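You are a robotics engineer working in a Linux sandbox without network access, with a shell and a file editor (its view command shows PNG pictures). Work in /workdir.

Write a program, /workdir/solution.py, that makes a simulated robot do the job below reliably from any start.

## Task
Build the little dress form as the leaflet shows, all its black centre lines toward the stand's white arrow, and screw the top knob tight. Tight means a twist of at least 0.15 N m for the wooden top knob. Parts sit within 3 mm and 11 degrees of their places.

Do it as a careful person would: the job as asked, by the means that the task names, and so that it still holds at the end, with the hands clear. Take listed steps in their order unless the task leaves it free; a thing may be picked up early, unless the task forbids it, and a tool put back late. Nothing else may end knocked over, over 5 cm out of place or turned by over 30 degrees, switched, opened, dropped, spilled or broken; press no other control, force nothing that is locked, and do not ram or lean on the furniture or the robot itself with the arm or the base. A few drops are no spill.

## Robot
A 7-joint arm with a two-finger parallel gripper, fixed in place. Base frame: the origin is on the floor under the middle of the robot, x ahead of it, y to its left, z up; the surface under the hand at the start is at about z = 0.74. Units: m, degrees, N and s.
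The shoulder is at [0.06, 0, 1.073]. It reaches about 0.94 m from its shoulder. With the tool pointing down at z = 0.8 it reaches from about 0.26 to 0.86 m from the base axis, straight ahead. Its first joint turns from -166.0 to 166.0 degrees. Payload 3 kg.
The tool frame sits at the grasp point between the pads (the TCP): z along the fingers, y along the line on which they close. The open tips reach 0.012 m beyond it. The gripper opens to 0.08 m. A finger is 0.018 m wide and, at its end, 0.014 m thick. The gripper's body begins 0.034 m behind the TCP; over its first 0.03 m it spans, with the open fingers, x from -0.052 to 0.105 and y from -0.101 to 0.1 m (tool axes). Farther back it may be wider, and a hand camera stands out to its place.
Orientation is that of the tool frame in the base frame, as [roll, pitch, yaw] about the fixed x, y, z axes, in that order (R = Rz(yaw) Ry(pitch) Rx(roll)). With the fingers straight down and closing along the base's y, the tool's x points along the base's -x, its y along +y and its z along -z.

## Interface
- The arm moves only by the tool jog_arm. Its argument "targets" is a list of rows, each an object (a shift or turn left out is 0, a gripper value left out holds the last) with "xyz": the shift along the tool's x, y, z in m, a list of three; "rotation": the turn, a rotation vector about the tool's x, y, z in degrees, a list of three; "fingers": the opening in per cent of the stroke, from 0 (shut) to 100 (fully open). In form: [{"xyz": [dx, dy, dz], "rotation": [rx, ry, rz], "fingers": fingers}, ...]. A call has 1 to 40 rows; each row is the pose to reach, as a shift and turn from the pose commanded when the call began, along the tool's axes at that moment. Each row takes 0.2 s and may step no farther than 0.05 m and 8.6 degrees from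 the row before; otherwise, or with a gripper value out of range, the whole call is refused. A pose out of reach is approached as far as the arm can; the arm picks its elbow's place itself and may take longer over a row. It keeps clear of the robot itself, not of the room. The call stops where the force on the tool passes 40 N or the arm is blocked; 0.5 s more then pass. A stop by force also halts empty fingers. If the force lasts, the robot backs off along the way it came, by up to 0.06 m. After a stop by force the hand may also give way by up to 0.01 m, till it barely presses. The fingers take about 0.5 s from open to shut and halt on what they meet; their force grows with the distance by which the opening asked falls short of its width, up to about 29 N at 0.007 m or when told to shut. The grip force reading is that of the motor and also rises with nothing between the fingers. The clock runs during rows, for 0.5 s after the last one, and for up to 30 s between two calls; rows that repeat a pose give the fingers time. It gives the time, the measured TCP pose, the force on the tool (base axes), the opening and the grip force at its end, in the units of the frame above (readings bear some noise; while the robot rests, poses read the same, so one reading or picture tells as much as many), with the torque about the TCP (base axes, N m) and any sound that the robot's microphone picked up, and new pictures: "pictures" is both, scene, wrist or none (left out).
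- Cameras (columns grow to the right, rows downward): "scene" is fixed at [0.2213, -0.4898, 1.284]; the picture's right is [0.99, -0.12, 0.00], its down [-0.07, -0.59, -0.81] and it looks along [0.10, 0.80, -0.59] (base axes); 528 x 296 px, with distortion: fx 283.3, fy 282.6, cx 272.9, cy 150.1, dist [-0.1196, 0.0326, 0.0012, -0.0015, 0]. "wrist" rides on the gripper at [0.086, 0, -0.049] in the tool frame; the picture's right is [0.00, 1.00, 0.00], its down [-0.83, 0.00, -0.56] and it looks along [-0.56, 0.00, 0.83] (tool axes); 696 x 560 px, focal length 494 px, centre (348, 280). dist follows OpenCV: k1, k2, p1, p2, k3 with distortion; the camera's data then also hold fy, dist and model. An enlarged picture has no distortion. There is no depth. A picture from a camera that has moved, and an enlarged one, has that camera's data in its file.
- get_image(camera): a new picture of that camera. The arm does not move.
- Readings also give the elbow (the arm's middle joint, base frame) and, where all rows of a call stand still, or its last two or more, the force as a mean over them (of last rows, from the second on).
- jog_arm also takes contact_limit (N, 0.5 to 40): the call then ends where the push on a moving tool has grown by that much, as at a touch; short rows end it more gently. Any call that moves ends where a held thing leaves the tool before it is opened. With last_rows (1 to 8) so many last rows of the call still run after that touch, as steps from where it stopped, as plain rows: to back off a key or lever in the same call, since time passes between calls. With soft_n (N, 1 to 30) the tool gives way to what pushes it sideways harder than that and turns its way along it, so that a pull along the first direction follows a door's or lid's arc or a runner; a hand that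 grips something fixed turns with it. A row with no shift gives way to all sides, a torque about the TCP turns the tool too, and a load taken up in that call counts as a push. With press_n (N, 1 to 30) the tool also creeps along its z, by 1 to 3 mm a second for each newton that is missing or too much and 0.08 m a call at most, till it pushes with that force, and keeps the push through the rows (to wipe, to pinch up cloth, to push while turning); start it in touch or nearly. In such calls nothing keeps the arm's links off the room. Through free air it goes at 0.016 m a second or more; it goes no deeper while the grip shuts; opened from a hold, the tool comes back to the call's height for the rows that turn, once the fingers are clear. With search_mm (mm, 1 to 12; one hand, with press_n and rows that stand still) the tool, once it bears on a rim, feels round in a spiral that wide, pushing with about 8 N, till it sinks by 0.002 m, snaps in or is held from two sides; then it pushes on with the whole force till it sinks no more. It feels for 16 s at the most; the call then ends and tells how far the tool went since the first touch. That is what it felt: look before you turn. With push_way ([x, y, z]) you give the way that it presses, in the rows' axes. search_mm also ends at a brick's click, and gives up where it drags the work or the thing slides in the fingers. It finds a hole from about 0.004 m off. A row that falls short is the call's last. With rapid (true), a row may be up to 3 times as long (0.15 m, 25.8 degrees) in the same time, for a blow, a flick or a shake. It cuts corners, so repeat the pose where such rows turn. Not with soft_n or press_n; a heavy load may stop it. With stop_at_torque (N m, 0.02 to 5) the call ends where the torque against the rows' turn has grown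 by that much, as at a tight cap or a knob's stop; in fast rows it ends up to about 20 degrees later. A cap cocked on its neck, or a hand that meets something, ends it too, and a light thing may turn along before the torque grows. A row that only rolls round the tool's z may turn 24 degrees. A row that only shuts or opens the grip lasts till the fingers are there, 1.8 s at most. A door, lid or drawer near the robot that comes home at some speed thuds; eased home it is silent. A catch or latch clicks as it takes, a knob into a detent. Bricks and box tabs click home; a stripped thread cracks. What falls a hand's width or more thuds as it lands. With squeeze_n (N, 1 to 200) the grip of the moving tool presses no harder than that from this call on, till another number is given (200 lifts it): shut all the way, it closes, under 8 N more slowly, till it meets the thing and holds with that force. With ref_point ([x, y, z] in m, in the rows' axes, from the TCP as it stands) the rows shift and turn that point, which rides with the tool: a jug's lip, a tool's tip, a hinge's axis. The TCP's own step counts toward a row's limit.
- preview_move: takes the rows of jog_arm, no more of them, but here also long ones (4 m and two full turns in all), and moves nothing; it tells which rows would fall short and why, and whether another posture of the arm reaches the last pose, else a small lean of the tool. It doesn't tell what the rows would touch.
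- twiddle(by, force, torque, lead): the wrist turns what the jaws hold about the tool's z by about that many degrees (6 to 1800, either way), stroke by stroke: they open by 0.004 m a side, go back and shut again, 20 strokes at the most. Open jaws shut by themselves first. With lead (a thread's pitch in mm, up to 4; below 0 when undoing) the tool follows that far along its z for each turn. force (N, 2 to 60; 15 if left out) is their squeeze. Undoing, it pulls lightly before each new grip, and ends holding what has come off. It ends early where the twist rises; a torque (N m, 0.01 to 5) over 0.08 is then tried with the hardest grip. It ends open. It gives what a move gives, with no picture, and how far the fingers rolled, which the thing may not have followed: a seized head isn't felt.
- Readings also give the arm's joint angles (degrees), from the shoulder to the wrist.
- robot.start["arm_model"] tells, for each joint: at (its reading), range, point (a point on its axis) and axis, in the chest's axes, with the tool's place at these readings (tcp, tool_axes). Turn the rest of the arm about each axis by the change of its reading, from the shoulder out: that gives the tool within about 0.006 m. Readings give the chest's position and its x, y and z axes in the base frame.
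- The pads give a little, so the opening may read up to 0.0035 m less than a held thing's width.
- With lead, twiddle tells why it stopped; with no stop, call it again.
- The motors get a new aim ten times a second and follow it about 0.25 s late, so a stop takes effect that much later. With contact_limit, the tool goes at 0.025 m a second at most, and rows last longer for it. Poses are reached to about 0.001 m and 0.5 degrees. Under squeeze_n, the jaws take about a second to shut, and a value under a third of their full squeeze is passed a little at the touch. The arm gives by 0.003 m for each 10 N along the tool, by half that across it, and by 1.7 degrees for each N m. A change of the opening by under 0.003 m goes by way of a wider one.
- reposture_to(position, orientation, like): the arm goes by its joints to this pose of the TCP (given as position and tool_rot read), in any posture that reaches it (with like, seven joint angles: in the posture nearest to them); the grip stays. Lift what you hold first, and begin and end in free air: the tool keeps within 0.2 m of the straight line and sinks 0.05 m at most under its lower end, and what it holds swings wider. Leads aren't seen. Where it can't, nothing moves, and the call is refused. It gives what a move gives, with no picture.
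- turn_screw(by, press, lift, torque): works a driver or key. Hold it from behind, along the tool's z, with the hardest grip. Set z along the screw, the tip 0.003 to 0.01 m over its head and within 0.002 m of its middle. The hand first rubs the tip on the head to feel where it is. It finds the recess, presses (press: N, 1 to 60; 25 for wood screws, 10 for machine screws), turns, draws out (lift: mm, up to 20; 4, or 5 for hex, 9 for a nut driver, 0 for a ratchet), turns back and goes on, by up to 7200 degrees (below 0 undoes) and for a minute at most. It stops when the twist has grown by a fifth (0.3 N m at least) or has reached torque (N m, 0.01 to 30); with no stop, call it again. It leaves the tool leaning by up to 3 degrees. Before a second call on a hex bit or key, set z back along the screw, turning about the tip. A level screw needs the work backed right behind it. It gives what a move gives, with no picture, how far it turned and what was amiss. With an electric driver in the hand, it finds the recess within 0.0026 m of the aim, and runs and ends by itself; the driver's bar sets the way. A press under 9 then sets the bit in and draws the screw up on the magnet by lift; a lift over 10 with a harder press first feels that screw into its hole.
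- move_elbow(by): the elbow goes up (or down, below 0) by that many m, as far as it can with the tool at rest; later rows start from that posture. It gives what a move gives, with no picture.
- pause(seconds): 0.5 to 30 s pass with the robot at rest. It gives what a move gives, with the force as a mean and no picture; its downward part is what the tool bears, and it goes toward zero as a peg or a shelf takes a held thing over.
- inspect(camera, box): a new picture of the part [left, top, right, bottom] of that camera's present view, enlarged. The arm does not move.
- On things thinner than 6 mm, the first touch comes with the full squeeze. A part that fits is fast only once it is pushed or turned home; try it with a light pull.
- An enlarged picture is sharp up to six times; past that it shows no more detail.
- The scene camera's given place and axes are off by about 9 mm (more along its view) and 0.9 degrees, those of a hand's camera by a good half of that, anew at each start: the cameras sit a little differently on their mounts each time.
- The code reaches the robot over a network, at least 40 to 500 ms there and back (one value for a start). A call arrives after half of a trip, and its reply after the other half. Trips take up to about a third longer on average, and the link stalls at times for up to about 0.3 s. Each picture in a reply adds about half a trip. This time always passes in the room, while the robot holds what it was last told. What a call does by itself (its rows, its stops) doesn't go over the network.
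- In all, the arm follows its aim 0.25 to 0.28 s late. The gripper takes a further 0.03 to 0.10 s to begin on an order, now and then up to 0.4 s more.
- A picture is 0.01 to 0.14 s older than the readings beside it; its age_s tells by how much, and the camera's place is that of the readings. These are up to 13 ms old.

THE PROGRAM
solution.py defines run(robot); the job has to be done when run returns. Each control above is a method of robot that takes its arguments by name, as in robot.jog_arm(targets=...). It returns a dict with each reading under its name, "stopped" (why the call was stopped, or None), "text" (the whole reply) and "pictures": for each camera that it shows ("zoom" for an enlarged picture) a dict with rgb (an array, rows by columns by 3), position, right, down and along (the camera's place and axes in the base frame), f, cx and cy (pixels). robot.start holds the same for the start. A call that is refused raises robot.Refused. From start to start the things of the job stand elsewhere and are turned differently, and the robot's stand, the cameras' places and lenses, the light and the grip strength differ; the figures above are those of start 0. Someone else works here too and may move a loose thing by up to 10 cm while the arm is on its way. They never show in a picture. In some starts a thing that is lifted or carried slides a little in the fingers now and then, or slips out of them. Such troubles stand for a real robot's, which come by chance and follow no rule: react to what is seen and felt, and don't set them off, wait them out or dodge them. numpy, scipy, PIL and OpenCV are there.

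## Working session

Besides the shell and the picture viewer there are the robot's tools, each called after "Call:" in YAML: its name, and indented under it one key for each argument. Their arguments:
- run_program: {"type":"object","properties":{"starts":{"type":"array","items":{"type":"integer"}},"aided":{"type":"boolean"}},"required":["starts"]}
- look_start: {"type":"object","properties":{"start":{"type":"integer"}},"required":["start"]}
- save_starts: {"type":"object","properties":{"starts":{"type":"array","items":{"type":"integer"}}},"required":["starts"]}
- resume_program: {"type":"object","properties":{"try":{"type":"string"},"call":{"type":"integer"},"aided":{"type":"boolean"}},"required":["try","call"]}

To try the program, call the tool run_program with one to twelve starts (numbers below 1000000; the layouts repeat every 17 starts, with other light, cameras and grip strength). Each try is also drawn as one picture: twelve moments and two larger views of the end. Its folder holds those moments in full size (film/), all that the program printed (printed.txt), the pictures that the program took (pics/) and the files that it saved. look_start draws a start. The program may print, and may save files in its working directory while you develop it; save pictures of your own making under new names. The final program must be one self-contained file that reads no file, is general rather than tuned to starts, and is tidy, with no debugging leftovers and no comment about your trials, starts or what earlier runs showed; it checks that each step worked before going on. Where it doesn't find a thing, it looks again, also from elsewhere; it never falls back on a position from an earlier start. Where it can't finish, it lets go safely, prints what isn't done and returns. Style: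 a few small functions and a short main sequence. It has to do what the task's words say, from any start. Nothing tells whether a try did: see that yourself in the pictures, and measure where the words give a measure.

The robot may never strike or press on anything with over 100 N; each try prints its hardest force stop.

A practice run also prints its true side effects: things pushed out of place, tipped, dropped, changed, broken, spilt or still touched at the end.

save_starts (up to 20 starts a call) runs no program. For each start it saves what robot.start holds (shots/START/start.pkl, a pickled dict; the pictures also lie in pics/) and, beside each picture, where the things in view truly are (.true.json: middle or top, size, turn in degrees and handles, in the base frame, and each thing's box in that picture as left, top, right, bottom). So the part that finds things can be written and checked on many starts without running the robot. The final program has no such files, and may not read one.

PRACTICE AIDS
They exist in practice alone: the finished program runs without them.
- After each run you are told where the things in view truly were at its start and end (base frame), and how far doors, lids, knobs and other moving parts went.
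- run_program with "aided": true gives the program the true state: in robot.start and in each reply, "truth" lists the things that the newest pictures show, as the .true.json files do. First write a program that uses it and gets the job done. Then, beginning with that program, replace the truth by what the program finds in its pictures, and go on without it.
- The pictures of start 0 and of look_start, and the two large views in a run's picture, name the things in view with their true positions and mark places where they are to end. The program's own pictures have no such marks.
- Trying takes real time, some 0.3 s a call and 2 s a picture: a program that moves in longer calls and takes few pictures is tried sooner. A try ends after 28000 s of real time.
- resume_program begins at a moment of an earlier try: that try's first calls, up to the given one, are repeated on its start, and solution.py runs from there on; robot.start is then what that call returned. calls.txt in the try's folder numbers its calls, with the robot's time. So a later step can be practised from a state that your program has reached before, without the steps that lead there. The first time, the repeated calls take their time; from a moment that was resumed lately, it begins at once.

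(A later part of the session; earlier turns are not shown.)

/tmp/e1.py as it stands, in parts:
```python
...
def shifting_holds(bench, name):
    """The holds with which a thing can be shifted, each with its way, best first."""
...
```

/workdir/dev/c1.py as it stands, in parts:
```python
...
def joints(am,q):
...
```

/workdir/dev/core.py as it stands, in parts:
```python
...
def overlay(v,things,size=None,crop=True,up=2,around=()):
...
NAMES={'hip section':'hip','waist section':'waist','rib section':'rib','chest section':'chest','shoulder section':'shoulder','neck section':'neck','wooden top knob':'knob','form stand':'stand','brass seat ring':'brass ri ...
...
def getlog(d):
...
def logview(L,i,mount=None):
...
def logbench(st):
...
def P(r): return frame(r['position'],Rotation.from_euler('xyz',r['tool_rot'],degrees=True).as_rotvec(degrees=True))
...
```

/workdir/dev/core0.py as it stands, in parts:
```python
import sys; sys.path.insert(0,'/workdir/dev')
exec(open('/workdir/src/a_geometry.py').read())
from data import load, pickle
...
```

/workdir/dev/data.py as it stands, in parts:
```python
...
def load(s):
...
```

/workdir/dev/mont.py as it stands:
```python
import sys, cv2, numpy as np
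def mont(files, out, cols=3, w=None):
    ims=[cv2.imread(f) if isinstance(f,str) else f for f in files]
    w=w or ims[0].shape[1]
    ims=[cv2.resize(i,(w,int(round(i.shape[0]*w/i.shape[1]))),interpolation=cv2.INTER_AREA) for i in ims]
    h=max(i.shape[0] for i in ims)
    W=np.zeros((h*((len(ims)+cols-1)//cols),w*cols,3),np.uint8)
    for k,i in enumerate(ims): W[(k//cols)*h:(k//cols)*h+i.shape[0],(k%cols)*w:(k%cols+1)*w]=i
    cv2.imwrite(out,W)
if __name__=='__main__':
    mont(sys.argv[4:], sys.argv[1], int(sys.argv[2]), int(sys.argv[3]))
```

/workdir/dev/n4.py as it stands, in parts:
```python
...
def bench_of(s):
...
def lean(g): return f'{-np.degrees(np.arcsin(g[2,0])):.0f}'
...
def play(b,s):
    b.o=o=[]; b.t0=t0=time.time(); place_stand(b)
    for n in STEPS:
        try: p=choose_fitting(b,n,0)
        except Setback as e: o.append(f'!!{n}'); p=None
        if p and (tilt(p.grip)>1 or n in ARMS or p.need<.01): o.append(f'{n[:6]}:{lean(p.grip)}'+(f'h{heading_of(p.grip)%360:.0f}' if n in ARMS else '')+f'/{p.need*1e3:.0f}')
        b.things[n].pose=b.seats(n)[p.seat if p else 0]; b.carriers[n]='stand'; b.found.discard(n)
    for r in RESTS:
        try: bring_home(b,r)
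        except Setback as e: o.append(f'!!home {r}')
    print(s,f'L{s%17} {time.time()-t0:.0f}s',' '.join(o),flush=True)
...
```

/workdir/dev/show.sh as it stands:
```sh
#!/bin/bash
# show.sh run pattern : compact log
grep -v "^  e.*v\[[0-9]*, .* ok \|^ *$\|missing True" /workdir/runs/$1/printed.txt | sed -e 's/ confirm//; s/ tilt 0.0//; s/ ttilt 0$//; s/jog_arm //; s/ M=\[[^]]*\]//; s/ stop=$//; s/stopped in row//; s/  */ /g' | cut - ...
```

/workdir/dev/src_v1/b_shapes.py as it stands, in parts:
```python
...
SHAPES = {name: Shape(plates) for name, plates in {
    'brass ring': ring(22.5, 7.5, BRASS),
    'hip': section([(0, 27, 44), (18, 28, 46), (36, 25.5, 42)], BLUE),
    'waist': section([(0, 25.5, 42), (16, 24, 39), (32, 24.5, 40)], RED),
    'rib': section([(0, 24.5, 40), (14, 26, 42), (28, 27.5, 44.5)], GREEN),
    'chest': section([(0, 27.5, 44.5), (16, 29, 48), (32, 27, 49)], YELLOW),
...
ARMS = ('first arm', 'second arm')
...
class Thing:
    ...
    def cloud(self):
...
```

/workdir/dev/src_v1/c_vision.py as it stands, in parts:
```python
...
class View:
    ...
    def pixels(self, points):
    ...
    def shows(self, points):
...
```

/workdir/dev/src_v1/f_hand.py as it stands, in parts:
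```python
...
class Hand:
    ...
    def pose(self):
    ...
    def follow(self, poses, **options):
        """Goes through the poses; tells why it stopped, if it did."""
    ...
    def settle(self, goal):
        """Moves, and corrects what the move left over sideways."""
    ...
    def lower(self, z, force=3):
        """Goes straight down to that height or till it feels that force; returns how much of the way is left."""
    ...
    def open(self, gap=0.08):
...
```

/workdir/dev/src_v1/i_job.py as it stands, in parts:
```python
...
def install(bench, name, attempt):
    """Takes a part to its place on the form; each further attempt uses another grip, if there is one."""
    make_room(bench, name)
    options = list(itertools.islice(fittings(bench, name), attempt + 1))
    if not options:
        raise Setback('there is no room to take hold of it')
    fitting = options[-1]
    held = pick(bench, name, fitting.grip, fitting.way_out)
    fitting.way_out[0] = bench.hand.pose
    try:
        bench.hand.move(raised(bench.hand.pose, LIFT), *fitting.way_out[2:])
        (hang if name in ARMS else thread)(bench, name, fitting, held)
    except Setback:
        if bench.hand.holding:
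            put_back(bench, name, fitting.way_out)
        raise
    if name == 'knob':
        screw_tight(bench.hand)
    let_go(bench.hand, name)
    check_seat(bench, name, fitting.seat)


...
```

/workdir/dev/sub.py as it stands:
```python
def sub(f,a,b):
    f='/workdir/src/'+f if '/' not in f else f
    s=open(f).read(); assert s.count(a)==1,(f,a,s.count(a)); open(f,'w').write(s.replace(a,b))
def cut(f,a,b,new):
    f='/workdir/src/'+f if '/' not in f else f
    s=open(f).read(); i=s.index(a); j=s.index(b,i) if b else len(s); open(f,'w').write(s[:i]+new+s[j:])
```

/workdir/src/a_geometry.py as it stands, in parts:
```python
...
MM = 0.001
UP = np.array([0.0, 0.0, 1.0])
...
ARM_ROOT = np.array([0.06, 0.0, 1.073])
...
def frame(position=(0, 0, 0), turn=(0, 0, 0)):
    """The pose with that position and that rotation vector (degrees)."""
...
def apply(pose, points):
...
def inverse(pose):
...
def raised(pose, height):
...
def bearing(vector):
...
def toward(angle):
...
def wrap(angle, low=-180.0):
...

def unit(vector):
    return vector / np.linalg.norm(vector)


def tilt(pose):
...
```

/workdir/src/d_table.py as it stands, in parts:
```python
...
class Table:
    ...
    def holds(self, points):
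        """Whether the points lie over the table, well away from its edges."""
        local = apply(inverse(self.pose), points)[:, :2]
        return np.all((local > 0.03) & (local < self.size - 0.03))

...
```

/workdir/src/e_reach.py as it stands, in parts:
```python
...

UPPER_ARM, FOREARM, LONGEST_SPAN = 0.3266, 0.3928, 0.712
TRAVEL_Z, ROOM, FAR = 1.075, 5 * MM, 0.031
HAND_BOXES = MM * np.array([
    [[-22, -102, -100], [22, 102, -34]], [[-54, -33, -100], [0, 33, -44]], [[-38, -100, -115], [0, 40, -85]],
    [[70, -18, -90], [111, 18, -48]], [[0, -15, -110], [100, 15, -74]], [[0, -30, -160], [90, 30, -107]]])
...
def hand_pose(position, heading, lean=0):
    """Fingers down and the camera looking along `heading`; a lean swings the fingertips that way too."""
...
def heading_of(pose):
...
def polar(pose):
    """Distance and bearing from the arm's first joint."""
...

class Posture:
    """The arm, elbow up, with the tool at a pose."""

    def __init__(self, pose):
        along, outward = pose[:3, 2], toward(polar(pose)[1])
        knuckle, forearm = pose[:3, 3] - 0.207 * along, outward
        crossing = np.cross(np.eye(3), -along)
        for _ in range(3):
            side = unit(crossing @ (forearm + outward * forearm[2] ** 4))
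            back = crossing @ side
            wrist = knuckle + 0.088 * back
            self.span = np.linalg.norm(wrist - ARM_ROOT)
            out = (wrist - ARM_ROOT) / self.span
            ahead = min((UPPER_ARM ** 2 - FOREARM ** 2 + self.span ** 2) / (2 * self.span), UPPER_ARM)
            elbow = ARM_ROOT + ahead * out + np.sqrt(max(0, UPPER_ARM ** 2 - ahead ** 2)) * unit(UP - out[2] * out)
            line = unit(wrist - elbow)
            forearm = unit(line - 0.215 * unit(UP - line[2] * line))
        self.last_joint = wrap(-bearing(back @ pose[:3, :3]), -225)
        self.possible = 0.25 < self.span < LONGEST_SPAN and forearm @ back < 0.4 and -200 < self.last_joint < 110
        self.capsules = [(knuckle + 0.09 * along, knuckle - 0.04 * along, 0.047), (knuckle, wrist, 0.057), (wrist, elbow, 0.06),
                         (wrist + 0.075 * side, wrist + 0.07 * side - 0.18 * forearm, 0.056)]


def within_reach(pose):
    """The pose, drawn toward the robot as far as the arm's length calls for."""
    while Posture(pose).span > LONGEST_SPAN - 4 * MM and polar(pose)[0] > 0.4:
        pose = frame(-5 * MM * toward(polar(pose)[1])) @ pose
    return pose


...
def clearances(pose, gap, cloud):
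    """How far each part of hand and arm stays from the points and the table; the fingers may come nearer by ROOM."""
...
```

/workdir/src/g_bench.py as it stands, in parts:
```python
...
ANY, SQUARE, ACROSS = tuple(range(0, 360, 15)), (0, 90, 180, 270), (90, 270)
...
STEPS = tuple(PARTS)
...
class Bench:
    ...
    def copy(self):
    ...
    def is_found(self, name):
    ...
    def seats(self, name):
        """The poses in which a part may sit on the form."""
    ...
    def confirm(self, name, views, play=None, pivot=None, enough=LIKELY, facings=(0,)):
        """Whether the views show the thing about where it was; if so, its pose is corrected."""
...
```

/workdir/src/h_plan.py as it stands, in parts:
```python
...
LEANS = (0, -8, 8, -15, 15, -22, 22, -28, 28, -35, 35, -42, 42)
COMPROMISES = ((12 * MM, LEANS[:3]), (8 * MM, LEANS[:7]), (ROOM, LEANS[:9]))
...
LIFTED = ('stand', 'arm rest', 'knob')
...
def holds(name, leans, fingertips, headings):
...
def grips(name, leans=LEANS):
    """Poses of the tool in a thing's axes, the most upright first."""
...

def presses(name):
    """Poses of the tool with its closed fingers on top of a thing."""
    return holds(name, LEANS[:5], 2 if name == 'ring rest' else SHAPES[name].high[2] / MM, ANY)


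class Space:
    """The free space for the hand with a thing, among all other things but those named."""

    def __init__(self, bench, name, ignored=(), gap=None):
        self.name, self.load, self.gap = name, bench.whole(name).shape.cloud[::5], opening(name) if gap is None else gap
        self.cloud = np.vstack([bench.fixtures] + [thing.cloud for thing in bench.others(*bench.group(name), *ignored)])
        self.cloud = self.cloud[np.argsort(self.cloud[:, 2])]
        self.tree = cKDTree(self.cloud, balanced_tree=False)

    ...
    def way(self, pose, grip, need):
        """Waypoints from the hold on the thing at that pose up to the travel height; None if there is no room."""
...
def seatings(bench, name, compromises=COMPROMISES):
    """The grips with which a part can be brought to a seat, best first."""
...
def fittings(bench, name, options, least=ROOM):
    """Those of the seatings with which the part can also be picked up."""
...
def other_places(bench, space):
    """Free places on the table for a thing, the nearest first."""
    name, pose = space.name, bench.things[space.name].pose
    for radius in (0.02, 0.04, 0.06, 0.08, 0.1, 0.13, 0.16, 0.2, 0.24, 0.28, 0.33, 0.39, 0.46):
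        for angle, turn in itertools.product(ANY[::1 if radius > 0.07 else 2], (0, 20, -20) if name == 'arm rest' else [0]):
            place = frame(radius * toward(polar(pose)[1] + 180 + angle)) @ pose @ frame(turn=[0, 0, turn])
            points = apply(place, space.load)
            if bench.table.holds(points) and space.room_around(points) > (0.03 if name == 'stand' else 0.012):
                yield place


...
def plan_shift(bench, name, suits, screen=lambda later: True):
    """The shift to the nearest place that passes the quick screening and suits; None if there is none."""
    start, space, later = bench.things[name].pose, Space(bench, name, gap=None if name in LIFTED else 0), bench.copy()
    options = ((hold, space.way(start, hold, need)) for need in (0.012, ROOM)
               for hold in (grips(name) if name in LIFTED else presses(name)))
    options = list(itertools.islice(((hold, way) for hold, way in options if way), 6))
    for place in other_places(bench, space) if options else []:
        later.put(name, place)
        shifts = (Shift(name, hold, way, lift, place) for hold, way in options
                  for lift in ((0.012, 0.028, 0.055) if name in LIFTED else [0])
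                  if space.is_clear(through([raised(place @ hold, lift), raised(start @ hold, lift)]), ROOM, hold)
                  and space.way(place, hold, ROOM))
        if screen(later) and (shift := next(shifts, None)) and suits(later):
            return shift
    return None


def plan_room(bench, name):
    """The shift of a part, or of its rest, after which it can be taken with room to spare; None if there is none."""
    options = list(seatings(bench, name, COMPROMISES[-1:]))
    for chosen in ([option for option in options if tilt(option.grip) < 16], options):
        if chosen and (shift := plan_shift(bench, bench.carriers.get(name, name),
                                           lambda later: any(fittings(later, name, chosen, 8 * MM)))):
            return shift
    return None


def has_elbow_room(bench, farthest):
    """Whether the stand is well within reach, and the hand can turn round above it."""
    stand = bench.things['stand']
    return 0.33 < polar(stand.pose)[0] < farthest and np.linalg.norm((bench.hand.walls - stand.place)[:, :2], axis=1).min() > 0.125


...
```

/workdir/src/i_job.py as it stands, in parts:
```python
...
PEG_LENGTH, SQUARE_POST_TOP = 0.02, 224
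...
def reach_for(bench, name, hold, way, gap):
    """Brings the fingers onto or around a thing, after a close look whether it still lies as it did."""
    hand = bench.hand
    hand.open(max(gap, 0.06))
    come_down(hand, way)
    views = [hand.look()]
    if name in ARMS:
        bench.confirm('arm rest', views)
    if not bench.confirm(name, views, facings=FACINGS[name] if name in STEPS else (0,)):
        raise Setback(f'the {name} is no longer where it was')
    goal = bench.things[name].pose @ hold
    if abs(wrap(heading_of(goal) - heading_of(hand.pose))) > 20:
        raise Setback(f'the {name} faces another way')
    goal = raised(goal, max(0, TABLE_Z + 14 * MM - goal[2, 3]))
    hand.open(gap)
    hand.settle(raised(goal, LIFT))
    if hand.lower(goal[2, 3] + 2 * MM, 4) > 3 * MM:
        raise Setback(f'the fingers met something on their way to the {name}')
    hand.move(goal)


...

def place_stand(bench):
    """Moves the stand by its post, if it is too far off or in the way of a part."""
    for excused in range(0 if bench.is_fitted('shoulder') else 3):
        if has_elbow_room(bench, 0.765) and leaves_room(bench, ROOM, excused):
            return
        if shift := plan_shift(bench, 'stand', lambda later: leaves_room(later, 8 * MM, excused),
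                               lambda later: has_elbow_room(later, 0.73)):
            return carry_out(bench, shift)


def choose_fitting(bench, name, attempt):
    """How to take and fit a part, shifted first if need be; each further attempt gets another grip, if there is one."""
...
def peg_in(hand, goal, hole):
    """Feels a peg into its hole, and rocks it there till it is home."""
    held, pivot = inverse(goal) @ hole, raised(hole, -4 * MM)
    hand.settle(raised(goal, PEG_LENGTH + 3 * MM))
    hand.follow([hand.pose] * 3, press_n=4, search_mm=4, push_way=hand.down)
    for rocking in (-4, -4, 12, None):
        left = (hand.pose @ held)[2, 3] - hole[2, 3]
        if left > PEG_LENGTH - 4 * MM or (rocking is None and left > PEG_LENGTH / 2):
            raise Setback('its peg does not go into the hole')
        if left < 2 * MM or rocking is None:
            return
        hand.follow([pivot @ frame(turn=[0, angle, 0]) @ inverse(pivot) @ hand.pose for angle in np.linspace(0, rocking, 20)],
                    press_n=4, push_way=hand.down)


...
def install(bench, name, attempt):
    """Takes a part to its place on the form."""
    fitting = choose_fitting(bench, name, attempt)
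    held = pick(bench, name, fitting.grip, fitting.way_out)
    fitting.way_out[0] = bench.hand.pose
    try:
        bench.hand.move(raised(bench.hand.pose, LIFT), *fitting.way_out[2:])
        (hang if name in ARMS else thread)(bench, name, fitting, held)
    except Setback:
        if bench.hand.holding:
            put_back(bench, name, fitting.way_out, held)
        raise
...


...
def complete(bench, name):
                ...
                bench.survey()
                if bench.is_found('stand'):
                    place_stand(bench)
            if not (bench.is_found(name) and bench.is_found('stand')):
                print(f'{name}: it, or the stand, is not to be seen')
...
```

```bash
cd /workdir && cat > dev/c2.py <<'EOF'
exec(open('dev/c1.py').read().split("if __name__")[0])
L=getlog('026_start73')
for c in (249,324,363,401):
    r=L['calls'][c-1][2]; p=P(r)
    e=[e for e in L['events'] if e['kind']=='confirm' and e['views'] and L['views'][e['views'][-1]]['call']<=c][-1]; b=logbench(e['before'])
    for n in ('arm rest','first arm'):
        loc=apply(inverse(p),b.things[n].cloud); out=np.maximum(HAND_BOXES[:,:1]-loc,loc-HAND_BOXES[:,1:]).clip(0); d=np.linalg.norm(out,axis=2); k,i=np.unravel_index(d.argmin(),d.shape)
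        print(c,n,'box',k,(d.min()*1e3).round(1),(loc[i]*1e3).round(0),b.things[n].cloud[i].round(3), 'yaw %.1f'%bearing(b.things[n].pose[:,0]))
for v in L['views'][50:100:3]:
    print(v['call'],[(t['centre'],t['yaw']) for t in v['truth'] if t['name']=='arm rest'],end=' ')
print()
# posture error
E=[]
for d in sorted(glob.glob('/workdir/runs/026_*'))+sorted(glob.glob('/workdir/runs/023_*')):
    L=getlog(d); am=L['start']['arm_model']
    for c,a,r in L['calls']:
        p=P(r)
        if p[2,3]<.9 and 'contact_limit' in a:
            J=joints(am,r['joint angles']); po=Posture(p); ax=J[5][1]
            E.append([polar(p)[0],tilt(p),r['joint angles'][2],r['joint angles'][4],r['joint angles'][5],np.linalg.norm(J[5][0]-po.capsules[2][0])*1e3,np.linalg.norm(J[5][0]+.075*ax-po.capsules[3][0])*1e3])
E=np.array(E); np.set_printoptions(suppress=True,linewidth=150); print(len(E),np.percentile(E[:,-1],[50,75,90,95,100])); print(E[np.argsort(-E[:,-1])[:22]].round(2))
EOF
python3 dev/c2.py
```

```text
249 arm rest box 1 57.8 [-107.  -55.  -94.] [0.778 0.373 0.878] yaw 161.6
249 first arm box 1 38.6 [ -82.  -59. -104.] [0.753 0.377 0.888] yaw 161.6
324 arm rest box 0 7.6 [  29. -103. -103.] [0.777 0.373 0.886] yaw 161.9
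324 first arm box 0 7.5 [  29.  -88. -101.] [0.763 0.378 0.884] yaw 161.9
363 arm rest box 0 9.5 [  29. -104. -106.] [0.778 0.373 0.878] yaw 162.0
363 first arm box 0 9.2 [  30.  -89. -105.] [0.763 0.377 0.877] yaw 162.0
401 arm rest box 0 19.6 [  30. -119. -103.] [0.791 0.366 0.854] yaw 164.0
401 first arm box 0 10.5 [  32.  -89. -102.] [0.762 0.374 0.852] yaw 164.0
226 [([0.799, 0.353, 0.82], -18.0)] 238 [] 255 [] 263 [] 273 [] 291 [] 299 [] 308 [] 320 [([0.799, 0.353, 0.82], -18.0)] 336 [] 344 [([0.799, 0.353, 0.82], -18.0)] 354 [] 372 [] 380 [] 390 [] 409 [] 427 [] 
170 [  7.59933668  13.69518073  21.60139442  26.87388734 100.4280875 ]
[[  0.59  28.2    5.7   82.5   12.3   76.88 100.43]
 [  0.56  14.9   -6.4   44.1   25.2   38.17  50.01]
 [  0.57   8.31  -9.    30.    25.1   27.09  35.36]
 [  0.73  35.   -16.4  -50.7   16.    25.56  33.56]
 [  0.43   0.14   8.6  -21.5    9.5   24.73  32.55]
 [  0.74  34.9  -15.4  -49.4   15.8   23.68  31.13]
 [  0.41   0.36  10.6  -19.1   10.1   21.95  28.65]
 [  0.44   0.1    9.4  -18.9   12.    21.52  28.17]
 [  0.56   0.4   14.9  -19.8   26.    20.95  27.51]
 [  0.55   0.3   13.6  -18.8   24.3   19.84  26.1 ]
 [  0.52   0.22 -11.9   18.    20.1   19.71  26.06]
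 [  0.56   8.15  -1.1   21.7   21.5   19.93  25.98]
 [  0.46   0.1   10.   -16.    14.2   17.89  23.47]
 [  0.56   0.36 -12.2   16.6   24.3   17.17  22.95]
 [  0.56   0.28 -11.7   15.9   24.    17.26  22.74]
 [  0.46   0.2   -9.    15.    14.9   17.    22.28]
 [  0.44   0.     7.1  -14.5   11.    17.13  21.83]
 [  0.56   0.32  11.7  -15.3   24.8   16.31  21.58]
 [  0.61  21.9  -12.2  -29.2   29.9   16.02  21.18]
 [  0.47   0.3    7.9  -12.9   13.8   14.79  19.39]
 [  0.45   0.32   5.9  -12.4   12.3   13.88  18.1 ]
 [  0.49   0.14  -6.8   12.1   15.9   13.82  18.07]]
```

```bash
cd /workdir && cat > /tmp/e6.py <<'EOF'
exec(open('/workdir/dev/sub.py').read())
cut('e_reach.py',"class Posture:","def within_reach",'''class Posture:
    """The arm, elbow up, with the tool at a pose. The wrist sits beside the tool's axis, where it is square to the forearm."""
    SWIVELS = np.radians(np.arange(-99, 100, 3))[:, None]

    def __init__(self, pose):
        along, outward = pose[:3, 2], toward(polar(pose)[1])
        knuckle, inward = pose[:3, 3] - 0.207 * along, unit(outward @ along * along - outward)
        across = np.cross(inward, along)
        backs = np.cos(self.SWIVELS) * inward + np.sin(self.SWIVELS) * across
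        sides = np.cos(self.SWIVELS) * across - np.sin(self.SWIVELS) * inward
        wrists = knuckle + 0.088 * backs
        spans = np.linalg.norm(wrists - ARM_ROOT, axis=1, keepdims=True)
        outs, aheads = (wrists - ARM_ROOT) / spans, np.minimum((UPPER_ARM ** 2 - FOREARM ** 2 + spans ** 2) / (2 * spans), UPPER_ARM)
        elbows = ARM_ROOT + aheads * outs + np.sqrt((UPPER_ARM ** 2 - aheads ** 2).clip(0)) * unit(UP - outs[:, 2:] * outs)
        lines = unit(wrists - elbows)
        forearms = unit(lines - 0.215 * unit(UP - lines[:, 2:] * lines))
        best = np.argmin(abs(np.sum(sides * forearms, 1)) + 0.02 * abs(self.SWIVELS[:, 0]))
        back, side, wrist, elbow, forearm, (self.span,) = (each[best] for each in (backs, sides, wrists, elbows, forearms, spans))
        self.last_joint = wrap(-bearing(back @ pose[:3, :3]), -225)
        self.possible = 0.25 < self.span < LONGEST_SPAN and forearm @ back < 0.4 and -200 < self.last_joint < 110
        sway = 0.025 * abs(forearm[2])
        self.capsules = [(knuckle + 0.09 * along, knuckle - 0.04 * along, 0.047), (knuckle, wrist, 0.057 + sway),
                         (wrist, elbow, 0.06 + sway), (wrist + 0.075 * side, wrist + 0.07 * side - 0.18 * forearm, 0.056 + sway)]


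''')
sub('a_geometry.py',"""def unit(vector):
    return vector / np.linalg.norm(vector)""","""def unit(vectors):
    return vectors / np.linalg.norm(vectors, axis=-1, keepdims=True)""")
sub('e_reach.py',"[[-38, -100, -115], [0, 40, -85]]","[[-38, -102, -128], [32, 102, -82]]")
EOF
python3 /tmp/e6.py; python3 dev/c2.py | tail -24; python3 - <<'EOF'
exec(open('/workdir/dev/core.py').read())
p=hand_pose([.6,.2,.8],30,8); t=time.time()
for _ in range(300): Posture(p)
print((time.time()-t)/300)
E=[]
for d in sorted(glob.glob('/workdir/runs/026_*')):
    for c,a,r in getlog(d)['calls']:
        po=Posture(P(r)); E.append([wrap(po.last_joint-r['joint angles'][6]),po.possible,polar(P(r))[0],P(r)[2,3],*r['joint angles']])
E=np.array(E); np.set_printoptions(suppress=True,linewidth=150); print(np.percentile(abs(E[:,0]),[50,90,99,100]),E[:,1].mean()); print(E[np.argsort(-abs(E[:,0]))[:40:4]].round(2)); print(E[E[:,1]==0][::6].round(2))
EOF
```

```text
226 [([0.799, 0.353, 0.82], -18.0)] 238 [] 255 [] 263 [] 273 [] 291 [] 299 [] 308 [] 320 [([0.799, 0.353, 0.82], -18.0)] 336 [] 344 [([0.799, 0.353, 0.82], -18.0)] 354 [] 372 [] 380 [] 390 [] 409 [] 427 [] 
170 [149.9939371  155.68256728 159.86124694 161.65114065 168.49355311]
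[[  0.52   0.22 -11.9   18.    20.1   19.43 168.49]
 [  0.46   0.2   -9.    15.    14.9   17.25 166.54]
 [  0.56   0.28 -11.7   15.9   24.    16.93 166.25]
 [  0.56   0.36 -12.2   16.6   24.3   16.72 165.97]
 [  0.73  35.   -16.4  -50.7   16.    13.97 163.49]
 [  0.49   0.14  -6.8   12.1   15.9   13.9  163.45]
 [  0.56   0.1   -8.8   12.5   23.5   13.2  162.75]
 [  0.56   0.2   -9.    11.5   24.8   12.46 162.09]
 [  0.74   0.14 -15.4   17.4   49.6   12.11 161.7 ]
 [  0.74  34.9  -15.4  -49.4   15.8   11.93 161.59]
 [  0.61   0.32  -8.9   11.3   29.7   11.58 161.26]
 [  0.62   0.45  -9.6   11.9   30.4   11.21 160.88]
 [  0.6    0.32  -8.5   11.    27.4   10.96 160.64]
 [  0.69   0.22 -10.1   12.3   39.6   10.84 160.53]
 [  0.57   8.31  -9.    30.    25.1   10.76 160.48]
 [  0.78  10.3  -11.5    4.    49.    10.5  160.23]
 [  0.67   0.14  -8.9   10.9   36.8   10.18 159.9 ]
 [  0.76   0.1  -12.4   14.    53.1   10.07 159.86]
 [  0.72   0.1   -9.9   11.8   43.5    9.84 159.59]
 [  0.57   0.2   -6.6    9.    24.5    9.73 159.51]
 [  0.73   0.2  -11.1   12.9   46.1    9.76 159.48]
 [  0.53   0.5   -6.     8.8   21.2    9.6  159.36]]
0.0002003645896911621
[ 1.29739417  4.78785619  7.91194062 13.86361755] 0.9982212735681252
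[[ -13.86    1.      0.56    0.77   48.3    33.7    14.9   122.7   -19.8    26.    -40.3 ]
 [ -11.39    1.      0.56    0.81   45.9    27.9    17.9   124.5   -16.5    29.7   -43.2 ]
 [   9.06    1.      0.73    0.76   60.3    52.9   -16.4    93.6   -50.7    16.    -84.5 ]
 [  -8.83    1.      0.45    0.76   32.2    25.      6.1   144.4   -12.2    10.8    49.3 ]
 [  -8.57    1.      0.49    0.77   54.5    25.4     7.3   137.9   -11.5    17.3  -177.7 ]
 [   8.01    1.      0.56    0.81   18.5    27.4   -11.5   124.9    27.9    28.1   -93.  ]
 [  -8.01    1.      0.49    0.77   53.9    25.9     7.9   137.9   -11.1    16.9  -178.2 ]
 [   7.91    1.      0.56    0.77   44.4    33.6    -9.    122.5    11.5    24.8    38.  ]
 [   7.89    1.      0.56    0.81   18.6    27.5   -11.4   124.7    27.8    28.2   -92.7 ]
 [  -7.83    1.      0.65    0.76   45.8    45.1     9.7   102.6   -12.4    33.2  -142.  ]]
[[  -2.25    0.      0.81    0.76   72.8    76.7    10.9    41.3   -19.8    59.3  -116.  ]]
```

```bash
cd /workdir && sed -i 's/across = np.cross(inward, along)/across = np.cross(along, inward)/' src/e_reach.py && python3 dev/c2.py | tail -23 | head -8; sed -i '/if name in ARMS:\n        bench.confirm(.shoulder/d' src/i_job.py; python3 - <<'EOF'
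exec(open('/workdir/dev/sub.py').read())
sub('i_job.py',"""    if name in ARMS:
        bench.confirm('shoulder', [view], (0.2, 0.2, 0, 0, 0, 3))
""","")
EOF
time timeout 550 python3 dev/n4.py | sed 's/ turn -\?0//g; s/ lift 0.012//g; s/first :8h180\/8//; s/second:8h180\/8//'; pkill -f n4.py
```

```text
170 [ 6.88828337 12.76915354 17.27274867 22.34061522 34.0294776 ]
[[  0.41   0.36  10.6  -19.1   10.1   26.04  34.03]
 [  0.43   0.14   8.6  -21.5    9.5   24.92  32.8 ]
 [  0.44   0.1    9.4  -18.9   12.    21.64  28.33]
 [  0.56   0.4   14.9  -19.8   26.    21.41  28.11]
 [  0.55   0.3   13.6  -18.8   24.3   20.26  26.65]
 [  0.52   0.22 -11.9   18.    20.1   19.43  25.7 ]
 [  0.46   0.1   10.   -16.    14.2   17.82  23.37]
34 L0 26s [stand 60mm lean 0 @23s] [shoulder 80mm lean 15 lift 0 @26s] should:-8/8 neck:-8/12  
36 L2 7s [stand 130mm lean 8 @4s] [knob 20mm lean -8 @6s]  
37 L3 3s [shoulder 20mm lean 0 lift 0 @3s] should:-8/12  
38 L4 1s should:-8/12  
35 L1 51s brass :-15/8 !!chest  [arm rest 100mm turn -20 lean -22 @48s] second:15h165/8 [arm rest 80mm turn 20 lean -8 @51s]
40 L6 5s [arm rest 20mm turn -20 lean 0 @4s] first :8h195/5 
39 L5 29s [stand 20mm lean 0 @16s] [waist 100mm lean -8 lift 0 @21s] waist:22/8 [shoulder 20mm lean 0 lift 0 @22s] [knob 20mm lean -8 @23s]  [arm rest 60mm turn -20 lean -15 @27s] second:8h165/5 [arm rest 40mm lean 0 @29s]
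41 L7 14s [stand 100mm lean 0 @8s] brass :-22/8 rib:-15/8 steel :-15/8  [arm rest 20mm lean 0 @14s] 
43 L9 6s chest:22/5 [shoulder 40mm lean 0 lift 0 @5s] should:-8/8  [arm rest 20mm turn -20 lean 0 @6s] 
42 L8 14s [stand 330mm lean 15 lift 0.028 @8s] brass :-8/12 waist:22/8 [ring rest 60mm lean -15 lift 0 @11s] steel :-8/12 first :15h180/8 [arm rest 20mm lean 0 @13s] second:8h165/5 [ring rest 40mm lean -15 lift 0 @14s]
45 L11 2s waist:-8/5  
46 L12 2s waist:-8/12 should:0/8 neck:8/12 first :15h152/5 
44 L10 27s [knob 60mm lean -35 @25s] knob:0/8 !!first arm second:15h165/8
48 L14 3s brass :-8/12 [waist 20mm lean 0 lift 0 @2s] waist:-8/12 steel :-8/12 first :-22h28/5 
49 L15 3s chest:-8/12 [shoulder 20mm lean 0 lift 0 @2s] should:-8/8  
50 L16 3s brass :-8/12 rib:-8/12 steel :22/8 first :8h180/5 second:-22h28/5
47 L13 41s chest:8/8 first :8h165/5 [arm rest 20mm lean 0 @41s] second:15h208/5
real	2m5.791s
user	3m55.207s
sys	0m0.200s
```

```bash
cd /workdir && cat > dev/n8.py <<'EOF'
exec(open('dev/n4.py').read().split("if __name__")[0])
def stuck(bench,least):
    later=bench.copy(); o=[]
    for name in STEPS:
        if not any(fittings(later,name,seatings(later,name,COMPROMISES[-1:]),least)): o.append(name[:6]+('~' if plan_room(later,name) else '!'))
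        later.things[name].pose, later.carriers[name] = later.seats(name)[0], 'stand'
    return o
def one(s):
    b=bench_of(s); print(s,'now',stuck(b,ROOM)); n=[0]
    def suits(l):
        n[0]+=1
        if n[0]%3==0: print(s,(l.things['stand'].place-b.things['stand'].place).round(2)[:2],stuck(l,8*MM),flush=True)
        return n[0]>24
    plan_shift(b,'stand',suits,lambda l:has_elbow_room(l,.73)); print(s,n)
    for nm in ('stand','arm rest'):
        sp=Space(b,nm)
        print(s,nm,[(lean(g),round(heading_of(g)),np.round(min(clearances(b.things[nm].pose@g,sp.gap,sp.cloud))*1e3)) for g in grips(nm) if Posture(b.things[nm].pose@g).possible][:14])
with Pool(2) as p: p.map(one,[35,44],1)
EOF
timeout 500 python3 dev/n8.py | sed 's/np.float64//g' | sort -s -k1,1
```

```text
35 now ['chest!', 'second~']
35 [ 0.   -0.02] ['chest!', 'second~']
35 [-0.01  0.02] ['chest!', 'second~']
35 [-0.01 -0.04] ['chest!', 'second~']
35 [-0.02 -0.06] ['chest!', 'second~']
35 [13]
35 stand [('0', 0, (254.0)), ('0', 90, (254.0)), ('0', -180, (254.0)), ('0', -90, (254.0)), ('-8', 0, (252.0)), ('-8', 90, (252.0)), ('-8', -180, (252.0)), ('-8', -90, (252.0)), ('8', 0, (252.0)), ('8', 90, (252.0)), ('8', -180, (252.0)), ('8', -90, (252.0)), ('-15', 0, (249.0)), ('-15', 90, (249.0))]
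35 arm rest [('-22', 0, (68.0)), ('22', -180, (68.0)), ('-28', 0, (55.0)), ('28', -180, (55.0)), ('-35', 0, (44.0)), ('35', -180, (44.0)), ('-42', 0, (39.0)), ('42', -180, (39.0))]
44 now ['knob~', 'first !']
44 [ 0.   -0.02] ['knob~', 'first !']
44 [ 0.   -0.04] ['knob~', 'first !']
44 [6]
44 stand [('0', 0, (163.0)), ('0', 90, (163.0)), ('0', -180, (163.0)), ('0', -90, (163.0)), ('-8', 0, (149.0)), ('-8', 90, (157.0)), ('-8', -180, (177.0)), ('-8', -90, (169.0)), ('8', 0, (177.0)), ('8', 90, (169.0)), ('8', -180, (149.0)), ('8', -90, (157.0)), ('-15', 90, (153.0)), ('-15', -180, (188.0))]
44 arm rest []
```

```bash
cd /workdir && python3 - <<'EOF'
exec(open('/workdir/dev/sub.py').read())
sub('i_job.py',"""                if bench.is_found('stand'):
                    place_stand(bench)
""","")
sub('i_job.py',"    fitting = choose_fitting(bench, name, attempt)\n","    place_stand(bench)\n    fitting = choose_fitting(bench, name, attempt)\n")
sub('/workdir/dev/n4.py',"; place_stand(b)\n","\n")
sub('/workdir/dev/n4.py',"try: p=choose_fitting","try: place_stand(b); p=choose_fitting")
sub('h_plan.py',"> (0.03 if name == 'stand' else 0.012):","> (0.02 if name == 'stand' else 0.012):")
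sub('d_table.py',"(local > 0.03) & (local < self.size - 0.03)","(local > 0.02) & (local < self.size - 0.02)")
EOF
time timeout 550 python3 dev/n4.py 35 44 34 39 42 41 47 | sed 's/ turn -\?0//g; s/ lift 0.012//g; s/first :8h180\/8//; s/second:8h180\/8//'; pkill -f n4.py; python3 - <<'EOF'
exec(open('/workdir/dev/c1.py').read().split("if __name__")[0])
for d in sorted(glob.glob('/workdir/runs/026_*')):
    L=getlog(d); am=L['start']['arm_model']
    S=sorted([(round(np.linalg.norm(joints(am,r['joint angles'])[5][0]-ARM_ROOT),4),round(Posture(P(r)).span,4),r['joint angles'][3],round(P(r)[2,3],2),round(tilt(P(r)))) for c,a,r in L['calls']])[-3:]
    print(np.array(S).tolist())
EOF
```

```text
35 L1 112s [stand 80mm lean 0 @60s] brass :-8/12 [chest 240mm lean -15 lift 0 @98s] chest:-8/8  [arm rest 100mm turn -20 lean -22 @108s] second:15h165/8 [arm rest 80mm turn 20 lean -8 @112s]
34 L0 33s [stand 60mm lean 0 @25s] brass :-15/8 should:-22/5 steel :-8/12  second:8h165/5
39 L5 64s [stand 20mm lean 0 @16s] [waist 100mm lean -8 lift 0 @41s] waist:22/8 [shoulder 20mm lean 0 lift 0 @58s] [knob 20mm lean -8 @59s]  [arm rest 60mm turn -20 lean -15 @63s] second:8h165/5 [arm rest 40mm lean 0 @64s]
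42 L8 36s [stand 330mm lean 15 lift 0.028 @8s] brass :-8/12 waist:22/8 [ring rest 60mm lean -15 lift 0 @34s] steel :-8/12 first :15h180/8 [arm rest 20mm lean 0 @35s] second:8h165/5 [ring rest 40mm lean -15 lift 0 @36s]
41 L7 29s [stand 40mm lean 0 @12s] brass :-22/5 waist:-15/8 steel :-28/5  [arm rest 20mm lean 0 @29s] 
44 L10 321s [knob 60mm lean -35 @319s] knob:0/8 !!first arm second:15h165/8
47 L13 133s chest:8/8 first :8h165/5 [arm rest 20mm lean 0 @133s] second:15h208/5
[[0.711, 0.7109, 44.3, 0.93, 10.0], [0.7111, 0.7108, 44.2, 0.93, 10.0], [0.7115, 0.7108, 43.8, 0.93, 10.0]]
[[0.7075, 0.7069, 47.8, 1.08, 8.0], [0.7079, 0.7077, 47.4, 1.08, 5.0], [0.7081, 0.7076, 47.2, 1.19, 8.0]]
[[0.7113, 0.7109, 44.0, 0.76, 8.0], [0.7137, 0.7132, 41.3, 0.76, 8.0], [0.7137, 0.7134, 41.3, 0.76, 8.0]]
[[0.7087, 0.7088, 46.5, 1.08, 5.0], [0.7089, 0.7085, 46.3, 0.76, 15.0], [0.7095, 0.7094, 45.8, 1.12, 11.0]]
[[0.7106, 0.7103, 44.8, 0.94, 8.0], [0.7106, 0.711, 44.8, 0.9, 42.0], [0.7107, 0.7112, 44.7, 0.9, 42.0]]
real	6m47.680s
user	11m59.427s
sys	0m1.227s
```

```bash
cd /workdir && python3 - <<'EOF'
exec(open('/workdir/dev/sub.py').read())
cut('h_plan.py',"    for chosen in (","def has_elbow_room",'''    if not options:
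        return None
    return plan_shift(bench, bench.carriers.get(name, name), lambda later: any(fittings(later, name, options, 8 * MM)))


''')
cut('h_plan.py',"def presses(name)","class Space",'''def shifting_holds(name):
    """Grips for the things that are lifted, the arm rest's also leaning sideways; else closed fingers on top."""
    if name in LIFTED:
        return [grip @ frame(turn=[roll, 0, 0]) for roll in ((0, 6, -6) if name == 'arm rest' else [0]) for grip in grips(name)]
    return holds(name, LEANS[:5], 2 if name == 'ring rest' else SHAPES[name].high[2] / MM, ANY)


''')
sub('h_plan.py',"""    options = ((hold, space.way(start, hold, need)) for need in (0.012, ROOM)
               for hold in (grips(name) if name in LIFTED else presses(name)))""","""    options = ((hold, space.way(start, hold, need)) for need in (0.012, ROOM) for hold in shifting_holds(name))""")
sub('e_reach.py',"0.3928, 0.712","0.3928, 0.713")
EOF
time timeout 550 python3 dev/n4.py 35 44 34 39 42 41 47 144 135 | sed 's/ turn -\?0//g; s/ lift 0.012//g; s/first :8h180\/8//; s/second:8h180\/8//'; pkill -f n4.py; W=200 dev/show.sh 026_start78 | sed -n '/FIT waist/,/FIT rib/p' | grep -v "missing\|mount"; python3 - <<'EOF'
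import pickle,glob
for d in sorted(glob.glob('/workdir/runs/026_*')):
    L=pickle.load(open(d+'/log.pkl','rb')); C=L['calls']
    for i,(c,a,r) in enumerate(C):
        if 'search_mm' in a and .02<r['finger_gap']<.0245: print(d[-2:],i+1,round(r['t']-C[i-1][2]['t']),r['contact_force'],round(r['position'][2]-C[i-1][2]['position'][2],4),r['text'].split('\n')[-1][:230] if i%2 else r['stopped'], '| next', {k:v for k,v in C[i+1][1].items() if k in('press_n',)})
EOF
```

```text
44 L10 39s [knob 60mm lean -35 @35s] knob:0/8 [arm rest 40mm turn 20 lean 8 @38s] first :8h165/5 second:15h165/8 [arm rest 20mm turn -20 lean -15 @39s]
34 L0 35s [stand 60mm lean 0 @29s] brass :-15/8 should:-22/5 steel :-8/12  second:8h165/5
35 L1 113s [stand 80mm lean 0 @56s] brass :-8/12 [chest 100mm lean -15 lift 0 @96s] chest:-22/8  [arm rest 100mm turn -20 lean -22 @109s]  [arm rest 80mm turn 20 lean -8 @113s]
39 L5 52s [stand 20mm lean 0 @9s] [waist 100mm lean -8 lift 0 @24s] waist:22/8 [shoulder 20mm lean 0 lift 0 @43s] [knob 20mm lean -8 @45s]  [arm rest 60mm turn -20 lean -15 @50s] second:8h165/5 [arm rest 40mm lean 0 @52s]
42 L8 38s [stand 330mm lean 15 lift 0.028 @8s] brass :-8/12 waist:22/8 [ring rest 60mm lean -15 lift 0 @36s] steel :-8/12 first :15h180/8 [arm rest 20mm lean 0 @37s] second:8h165/5 [ring rest 40mm lean -15 lift 0 @38s]
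41 L7 33s [stand 40mm lean 0 @13s] brass :-22/5 waist:-15/8 steel :-28/5  [arm rest 20mm lean 0 @33s] 
47 L13 8s chest:8/8 first :8h165/5 [arm rest 20mm lean 0 @8s] second:15h208/5
44 L10 42s [knob 60mm lean -35 @36s] knob:0/8 first :15h165/8 [arm rest 40mm turn 20 lean 8 @40s] second:8h165/5 [arm rest 20mm turn -20 lean -15 @42s]
35 L1 113s [stand 80mm lean 0 @57s] brass :-8/12 [chest 100mm lean -15 lift 0 @97s] chest:-22/8 [arm rest 100mm turn -20 lean -22 @109s]   [arm rest 80mm turn 20 lean -8 @113s]
FIT waist lean 0 heading 90 need 0.012
 e13 #77 waist v[15] ok 0.68 (524.7,315.5,740.0) yaw 75.7 step [ 0.1 -0.4 0. ] [ 0. 0. -0.2] | err [ 0.7 -0.5] dz 0.0 dyaw -0.3
 #85 t=210 {'contact_limit': 4} p=[525.3, 315.9, 768.3] F=[-0.1, -0.2, -0.2] gap=0.0658 j7=-130.7
 #87 t=212 {} p=[524.5, 315.9, 765.8] F=[-1.4, -0.4, 0.0] gap=0.0489 j7=-130.7
 #88 t=216 {} p=[523.6, 315.0, 1060.6] F=[-0.6, -0.6, 0.8] gap=0.0 j7=-131.9 stop= 12: the held thing left the tool
waist: it slipped out of the fingers
 e23 survey 7s table (768.0,-128.0,740.0) yaw 45.0 [0.583 1.468]
FIT waist lean 0 heading -90 need 0.012
 e24 #124 waist v[25] ok 0.68 (523.2,315.7,740.0) yaw 78.5 step [0. 0.5 0. ] [0. 0. 0.1] | err [-0.8 -0.3] dz 0.0 dyaw 0.5
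 #127 t=322 {'contact_limit': 4} p=[523.6, 316.4, 768.2] F=[1.2, 0.2, -0.1] gap=0.0662 j7=38.0
 #129 t=325 {} p=[523.0, 314.9, 766.0] F=[0.1, -0.2, 0.5] gap=0.049 j7=37.1
 e25 #133 waist v[26] ok 0.60 (652.5,441.1,1003.7) yaw 51.1 tilt 0.2 step [ 0. 0. -3.5] [0. 0. 0.] | err [-0.5 0.1] dz -0.3 dyaw 0.1
 e26 #133 stand v[26] ok 0.72 (653.3,441.9,740.0) yaw 51.7 step [0.3 0.1 0. ] [0. 0. 0.8] | err [ 0.3 -0.1] dz 0.0 dyaw 0.7
 #135 t=338 {'contact_limit': 3} p=[653.2, 441.8, 992.3] F=[-0.6, 0.7, 0.1] gap=0.0488 j7=70.6 stop= 2: contact
 #136 t=345 {'press_n': 4, 'search_mm': 4} p=[653.2, 441.8, 954.5] F=[-0.9, -0.1, -0.1] gap=0.0488 j7=70.3 stop= 3: it sank and bears again, or is held from two sides
 e27 #141 stand v[27] ok 0.68 (653.3,441.6,740.0) yaw 51.5 step [ 0. -0. 0.] [0. 0. 0.6] | err [ 0.3 -0.4] dz 0.0 dyaw 0.5
 e28 #141 waist v[27] ok 0.69 (653.2,441.6,830.9) yaw 50.7 step [-0.1 0.1 -1.1] [ 0. 0. -0.8] | err [0.2 0.6] dz -1.1 dyaw -0.3
FIT rib lean 0 heading 90 need 0.012
69 411 20 [-4.1, -4.3, 4.1] -0.024 None | next {}
69 486 22 [-0.1, -1.3, 4.8] -0.0235 chest axes: [[1.0, 0.0, 0.0001], [0.0, 1.0, 0.0001], [-0.0001, -0.0001, 1.0]] | next {}
70 335 5 [0.3, -0.4, 0.7] -0.0219 stopped in row 3: it sank and bears again, or is held from two sides; the commanded pose is now the measured one | next {}
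70 369 20 [2.3, 3.7, 3.9] -0.0238 None | next {}
73 685 20 [-0.2, 2.1, 4.5] -0.0276 None | next {}
73 759 5 [0.2, 0.8, 0.2] -0.027 stopped in row 3: it sank and bears again, or is held from two sides; the commanded pose is now the measured one | next {}
76 446 20 [1.7, 1.1, 2.8] -0.0235 stops so far: 1 | next {}
76 519 17 [-3.2, 1.0, -0.1] -0.0247 None | next {}
78 402 18 [0.4, -5.5, 3.0] -0.0244 chest axes: [[1.0, 0.0, 0.0], [0.0, 1.0, 0.0002], [0.0, -0.0002, 1.0]] | next {}
78 429 21 [-0.5, -1.2, 3.8] -0.0249 None | next {}
real	4m33.833s
user	7m49.456s
sys	0m0.237s
```

```bash
cd /workdir && python3 - <<'EOF'
exec(open('/workdir/dev/sub.py').read())
sub('i_job.py',"""    hand.settle(raised(goal, PEG_LENGTH + 3 * MM))
    hand.follow([hand.pose] * 3, press_n=4, search_mm=4, push_way=hand.down)
""","""    hand.settle(raised(goal, PEG_LENGTH + 4 * MM))
    if hand.lower(goal[2, 3] - MM) > PEG_LENGTH - 4 * MM:
        hand.follow([hand.pose] * 3, press_n=4, search_mm=4, push_way=hand.down)
""")
EOF
cat > dev/slips.py <<'EOF'
exec(open('dev/core.py').read())
for d in sorted(sum([glob.glob(f'/workdir/runs/{p}*') for p in sys.argv[1:]],[])):
    try: L=getlog(d)
    except Exception: continue
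    C=L['calls']
    for i,(c,a,r) in enumerate(C):
        if r['stopped'] and 'left the tool' in r['stopped']:
            g=max(j for j in range(i) if C[j][1].get('targets',[{}])[:1]==[{'fingers':0}])
            E=[e for e in L['events'] if e['kind']=='confirm' and e['views'] and L['views'][e['views'][-1]]['call']<=g]
            n=E[-1]['name'] if E else '?'; T=[t for v in L['views'] if i<v['call']<i+45 for t in v['truth'] or [] if NAMES.get(t['name'],'arm')==('arm' if n in ARMS else n) and (n not in ARMS or (t['name']=='padded arm' and t['tilt']>10))]
            print(os.path.basename(d),i+1,n,'t+%.1f'%(r['t']-C[g][2]['t']),'from',np.round(C[g][2]['position'],2),'at',np.round(r['position'],2),'->',[(t['centre'],t['tilt'],t['foot_top_z']) for t in T[-1:]])
EOF
python3 dev/slips.py 01 02
```

```text
Traceback (most recent call last):
  File "/workdir/dev/slips.py", line 5, in <module>
    C=L['calls']
      ~^^^^^^^^^
KeyError: 'calls'
```

```bash
cd /workdir && sed -i "s/    C=L\['calls'\]/    C=L.get('calls',[])/" dev/slips.py && python3 dev/slips.py 01 02; grep -l "left the tool" runs/*/calls.txt runs/*/printed.txt | tr '\n' ' '
```

```text
016_start55 239 steel ring t+2.6 from [0.42 0.42 0.76] at [0.42 0.42 0.92] -> [([0.156, 0.465, 1.008], 2, [1.005, 1.012])]
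018_start51 60 hip t+2.1 from [0.34 0.42 0.77] at [0.34 0.42 0.91] -> [([0.352, 0.227, 1.02], 1, [1.002, 1.039])]
020_start51 122 rib t+2.5 from [0.2  0.37 0.76] at [0.2  0.37 0.96] -> [([0.275, 0.455, 0.754], 180, [0.74, 0.768])]
020_start55 218 shoulder t+2.5 from [0.3  0.67 0.76] at [0.3  0.67 0.92] -> [([0.303, 0.667, 0.755], 0, [0.74, 0.77])]
020_start55 381 first arm t+8.3 from [0.42 0.58 0.9 ] at [0.31 0.55 1.19] -> [([0.25, 0.486, 0.753], 88, [0.732, 0.773])]
021_start55 41 first arm t+8.4 from [0.43 0.58 0.9 ] at [0.31 0.55 1.19] -> [([0.285, 0.473, 0.753], 88, [0.732, 0.773])]
026_start78 88 waist t+3.3 from [0.52 0.32 0.77] at [0.52 0.32 1.06] -> [([0.524, 0.316, 0.756], 0, [0.74, 0.772])]
runs/016_start55/printed.txt runs/018_start51/printed.txt runs/020_start51/printed.txt runs/020_start55/printed.txt runs/021_start55/printed.txt runs/026_start78/printed.txt 
```

```bash
cd /workdir && cat > dev/v7.py <<'EOF'
exec(open('dev/core.py').read())
out=[]
for d,c0,name,p in (('020_start51',122,'rib',[.275,.455,.754]),('020_start55',381,'arm',[.25,.486,.753])):
    L=getlog(d); idx=[i for i,v in enumerate(L['views']) if c0<v['call']<c0+60]
    V=[logview(L,i) for i in idx]; V=[v for v in V if v.shows(np.array(p)).all()]
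    V.sort(key=lambda v:np.linalg.norm(v.camera[:3,3]-p))
    for v in V[:3]:
        s=v.pixels(np.array(p)); r=int(.1*v.focal/np.linalg.norm(v.camera[:3,3]-p))
        out.append(cv2.resize(cv2.getRectSubPix(overlay(v,[],None,False,1),(2*r,2*r),(float(s[0]),float(s[1]))),(400,400),interpolation=cv2.INTER_CUBIC))
    print([t for t in L['views'][idx[2]]['truth'] if name in t['name']])
mont(out,'m.png',3)
EOF
python3 dev/v7.py
```

```text
[{'name': 'rib section', 'centre': [0.275, 0.455, 0.754], 'size': [0.089, 0.055, 0.028], 'yaw': -45.0, 'tilt': 180, 'foot_top_z': [0.74, 0.768]}]
[{'name': 'padded arm', 'centre': [0.498, 0.57, 0.835], 'size': [0.044, 0.024, 0.142], 'yaw': -6.0, 'tilt': 3, 'foot_top_z': [0.764, 0.907]}, {'name': 'padded arm', 'centre': [0.25, 0.486, 0.753], 'size': [0.044, 0.024, 0.142], 'yaw': -25.0, 'tilt': 88, 'foot_top_z': [0.732, 0.773]}]
```

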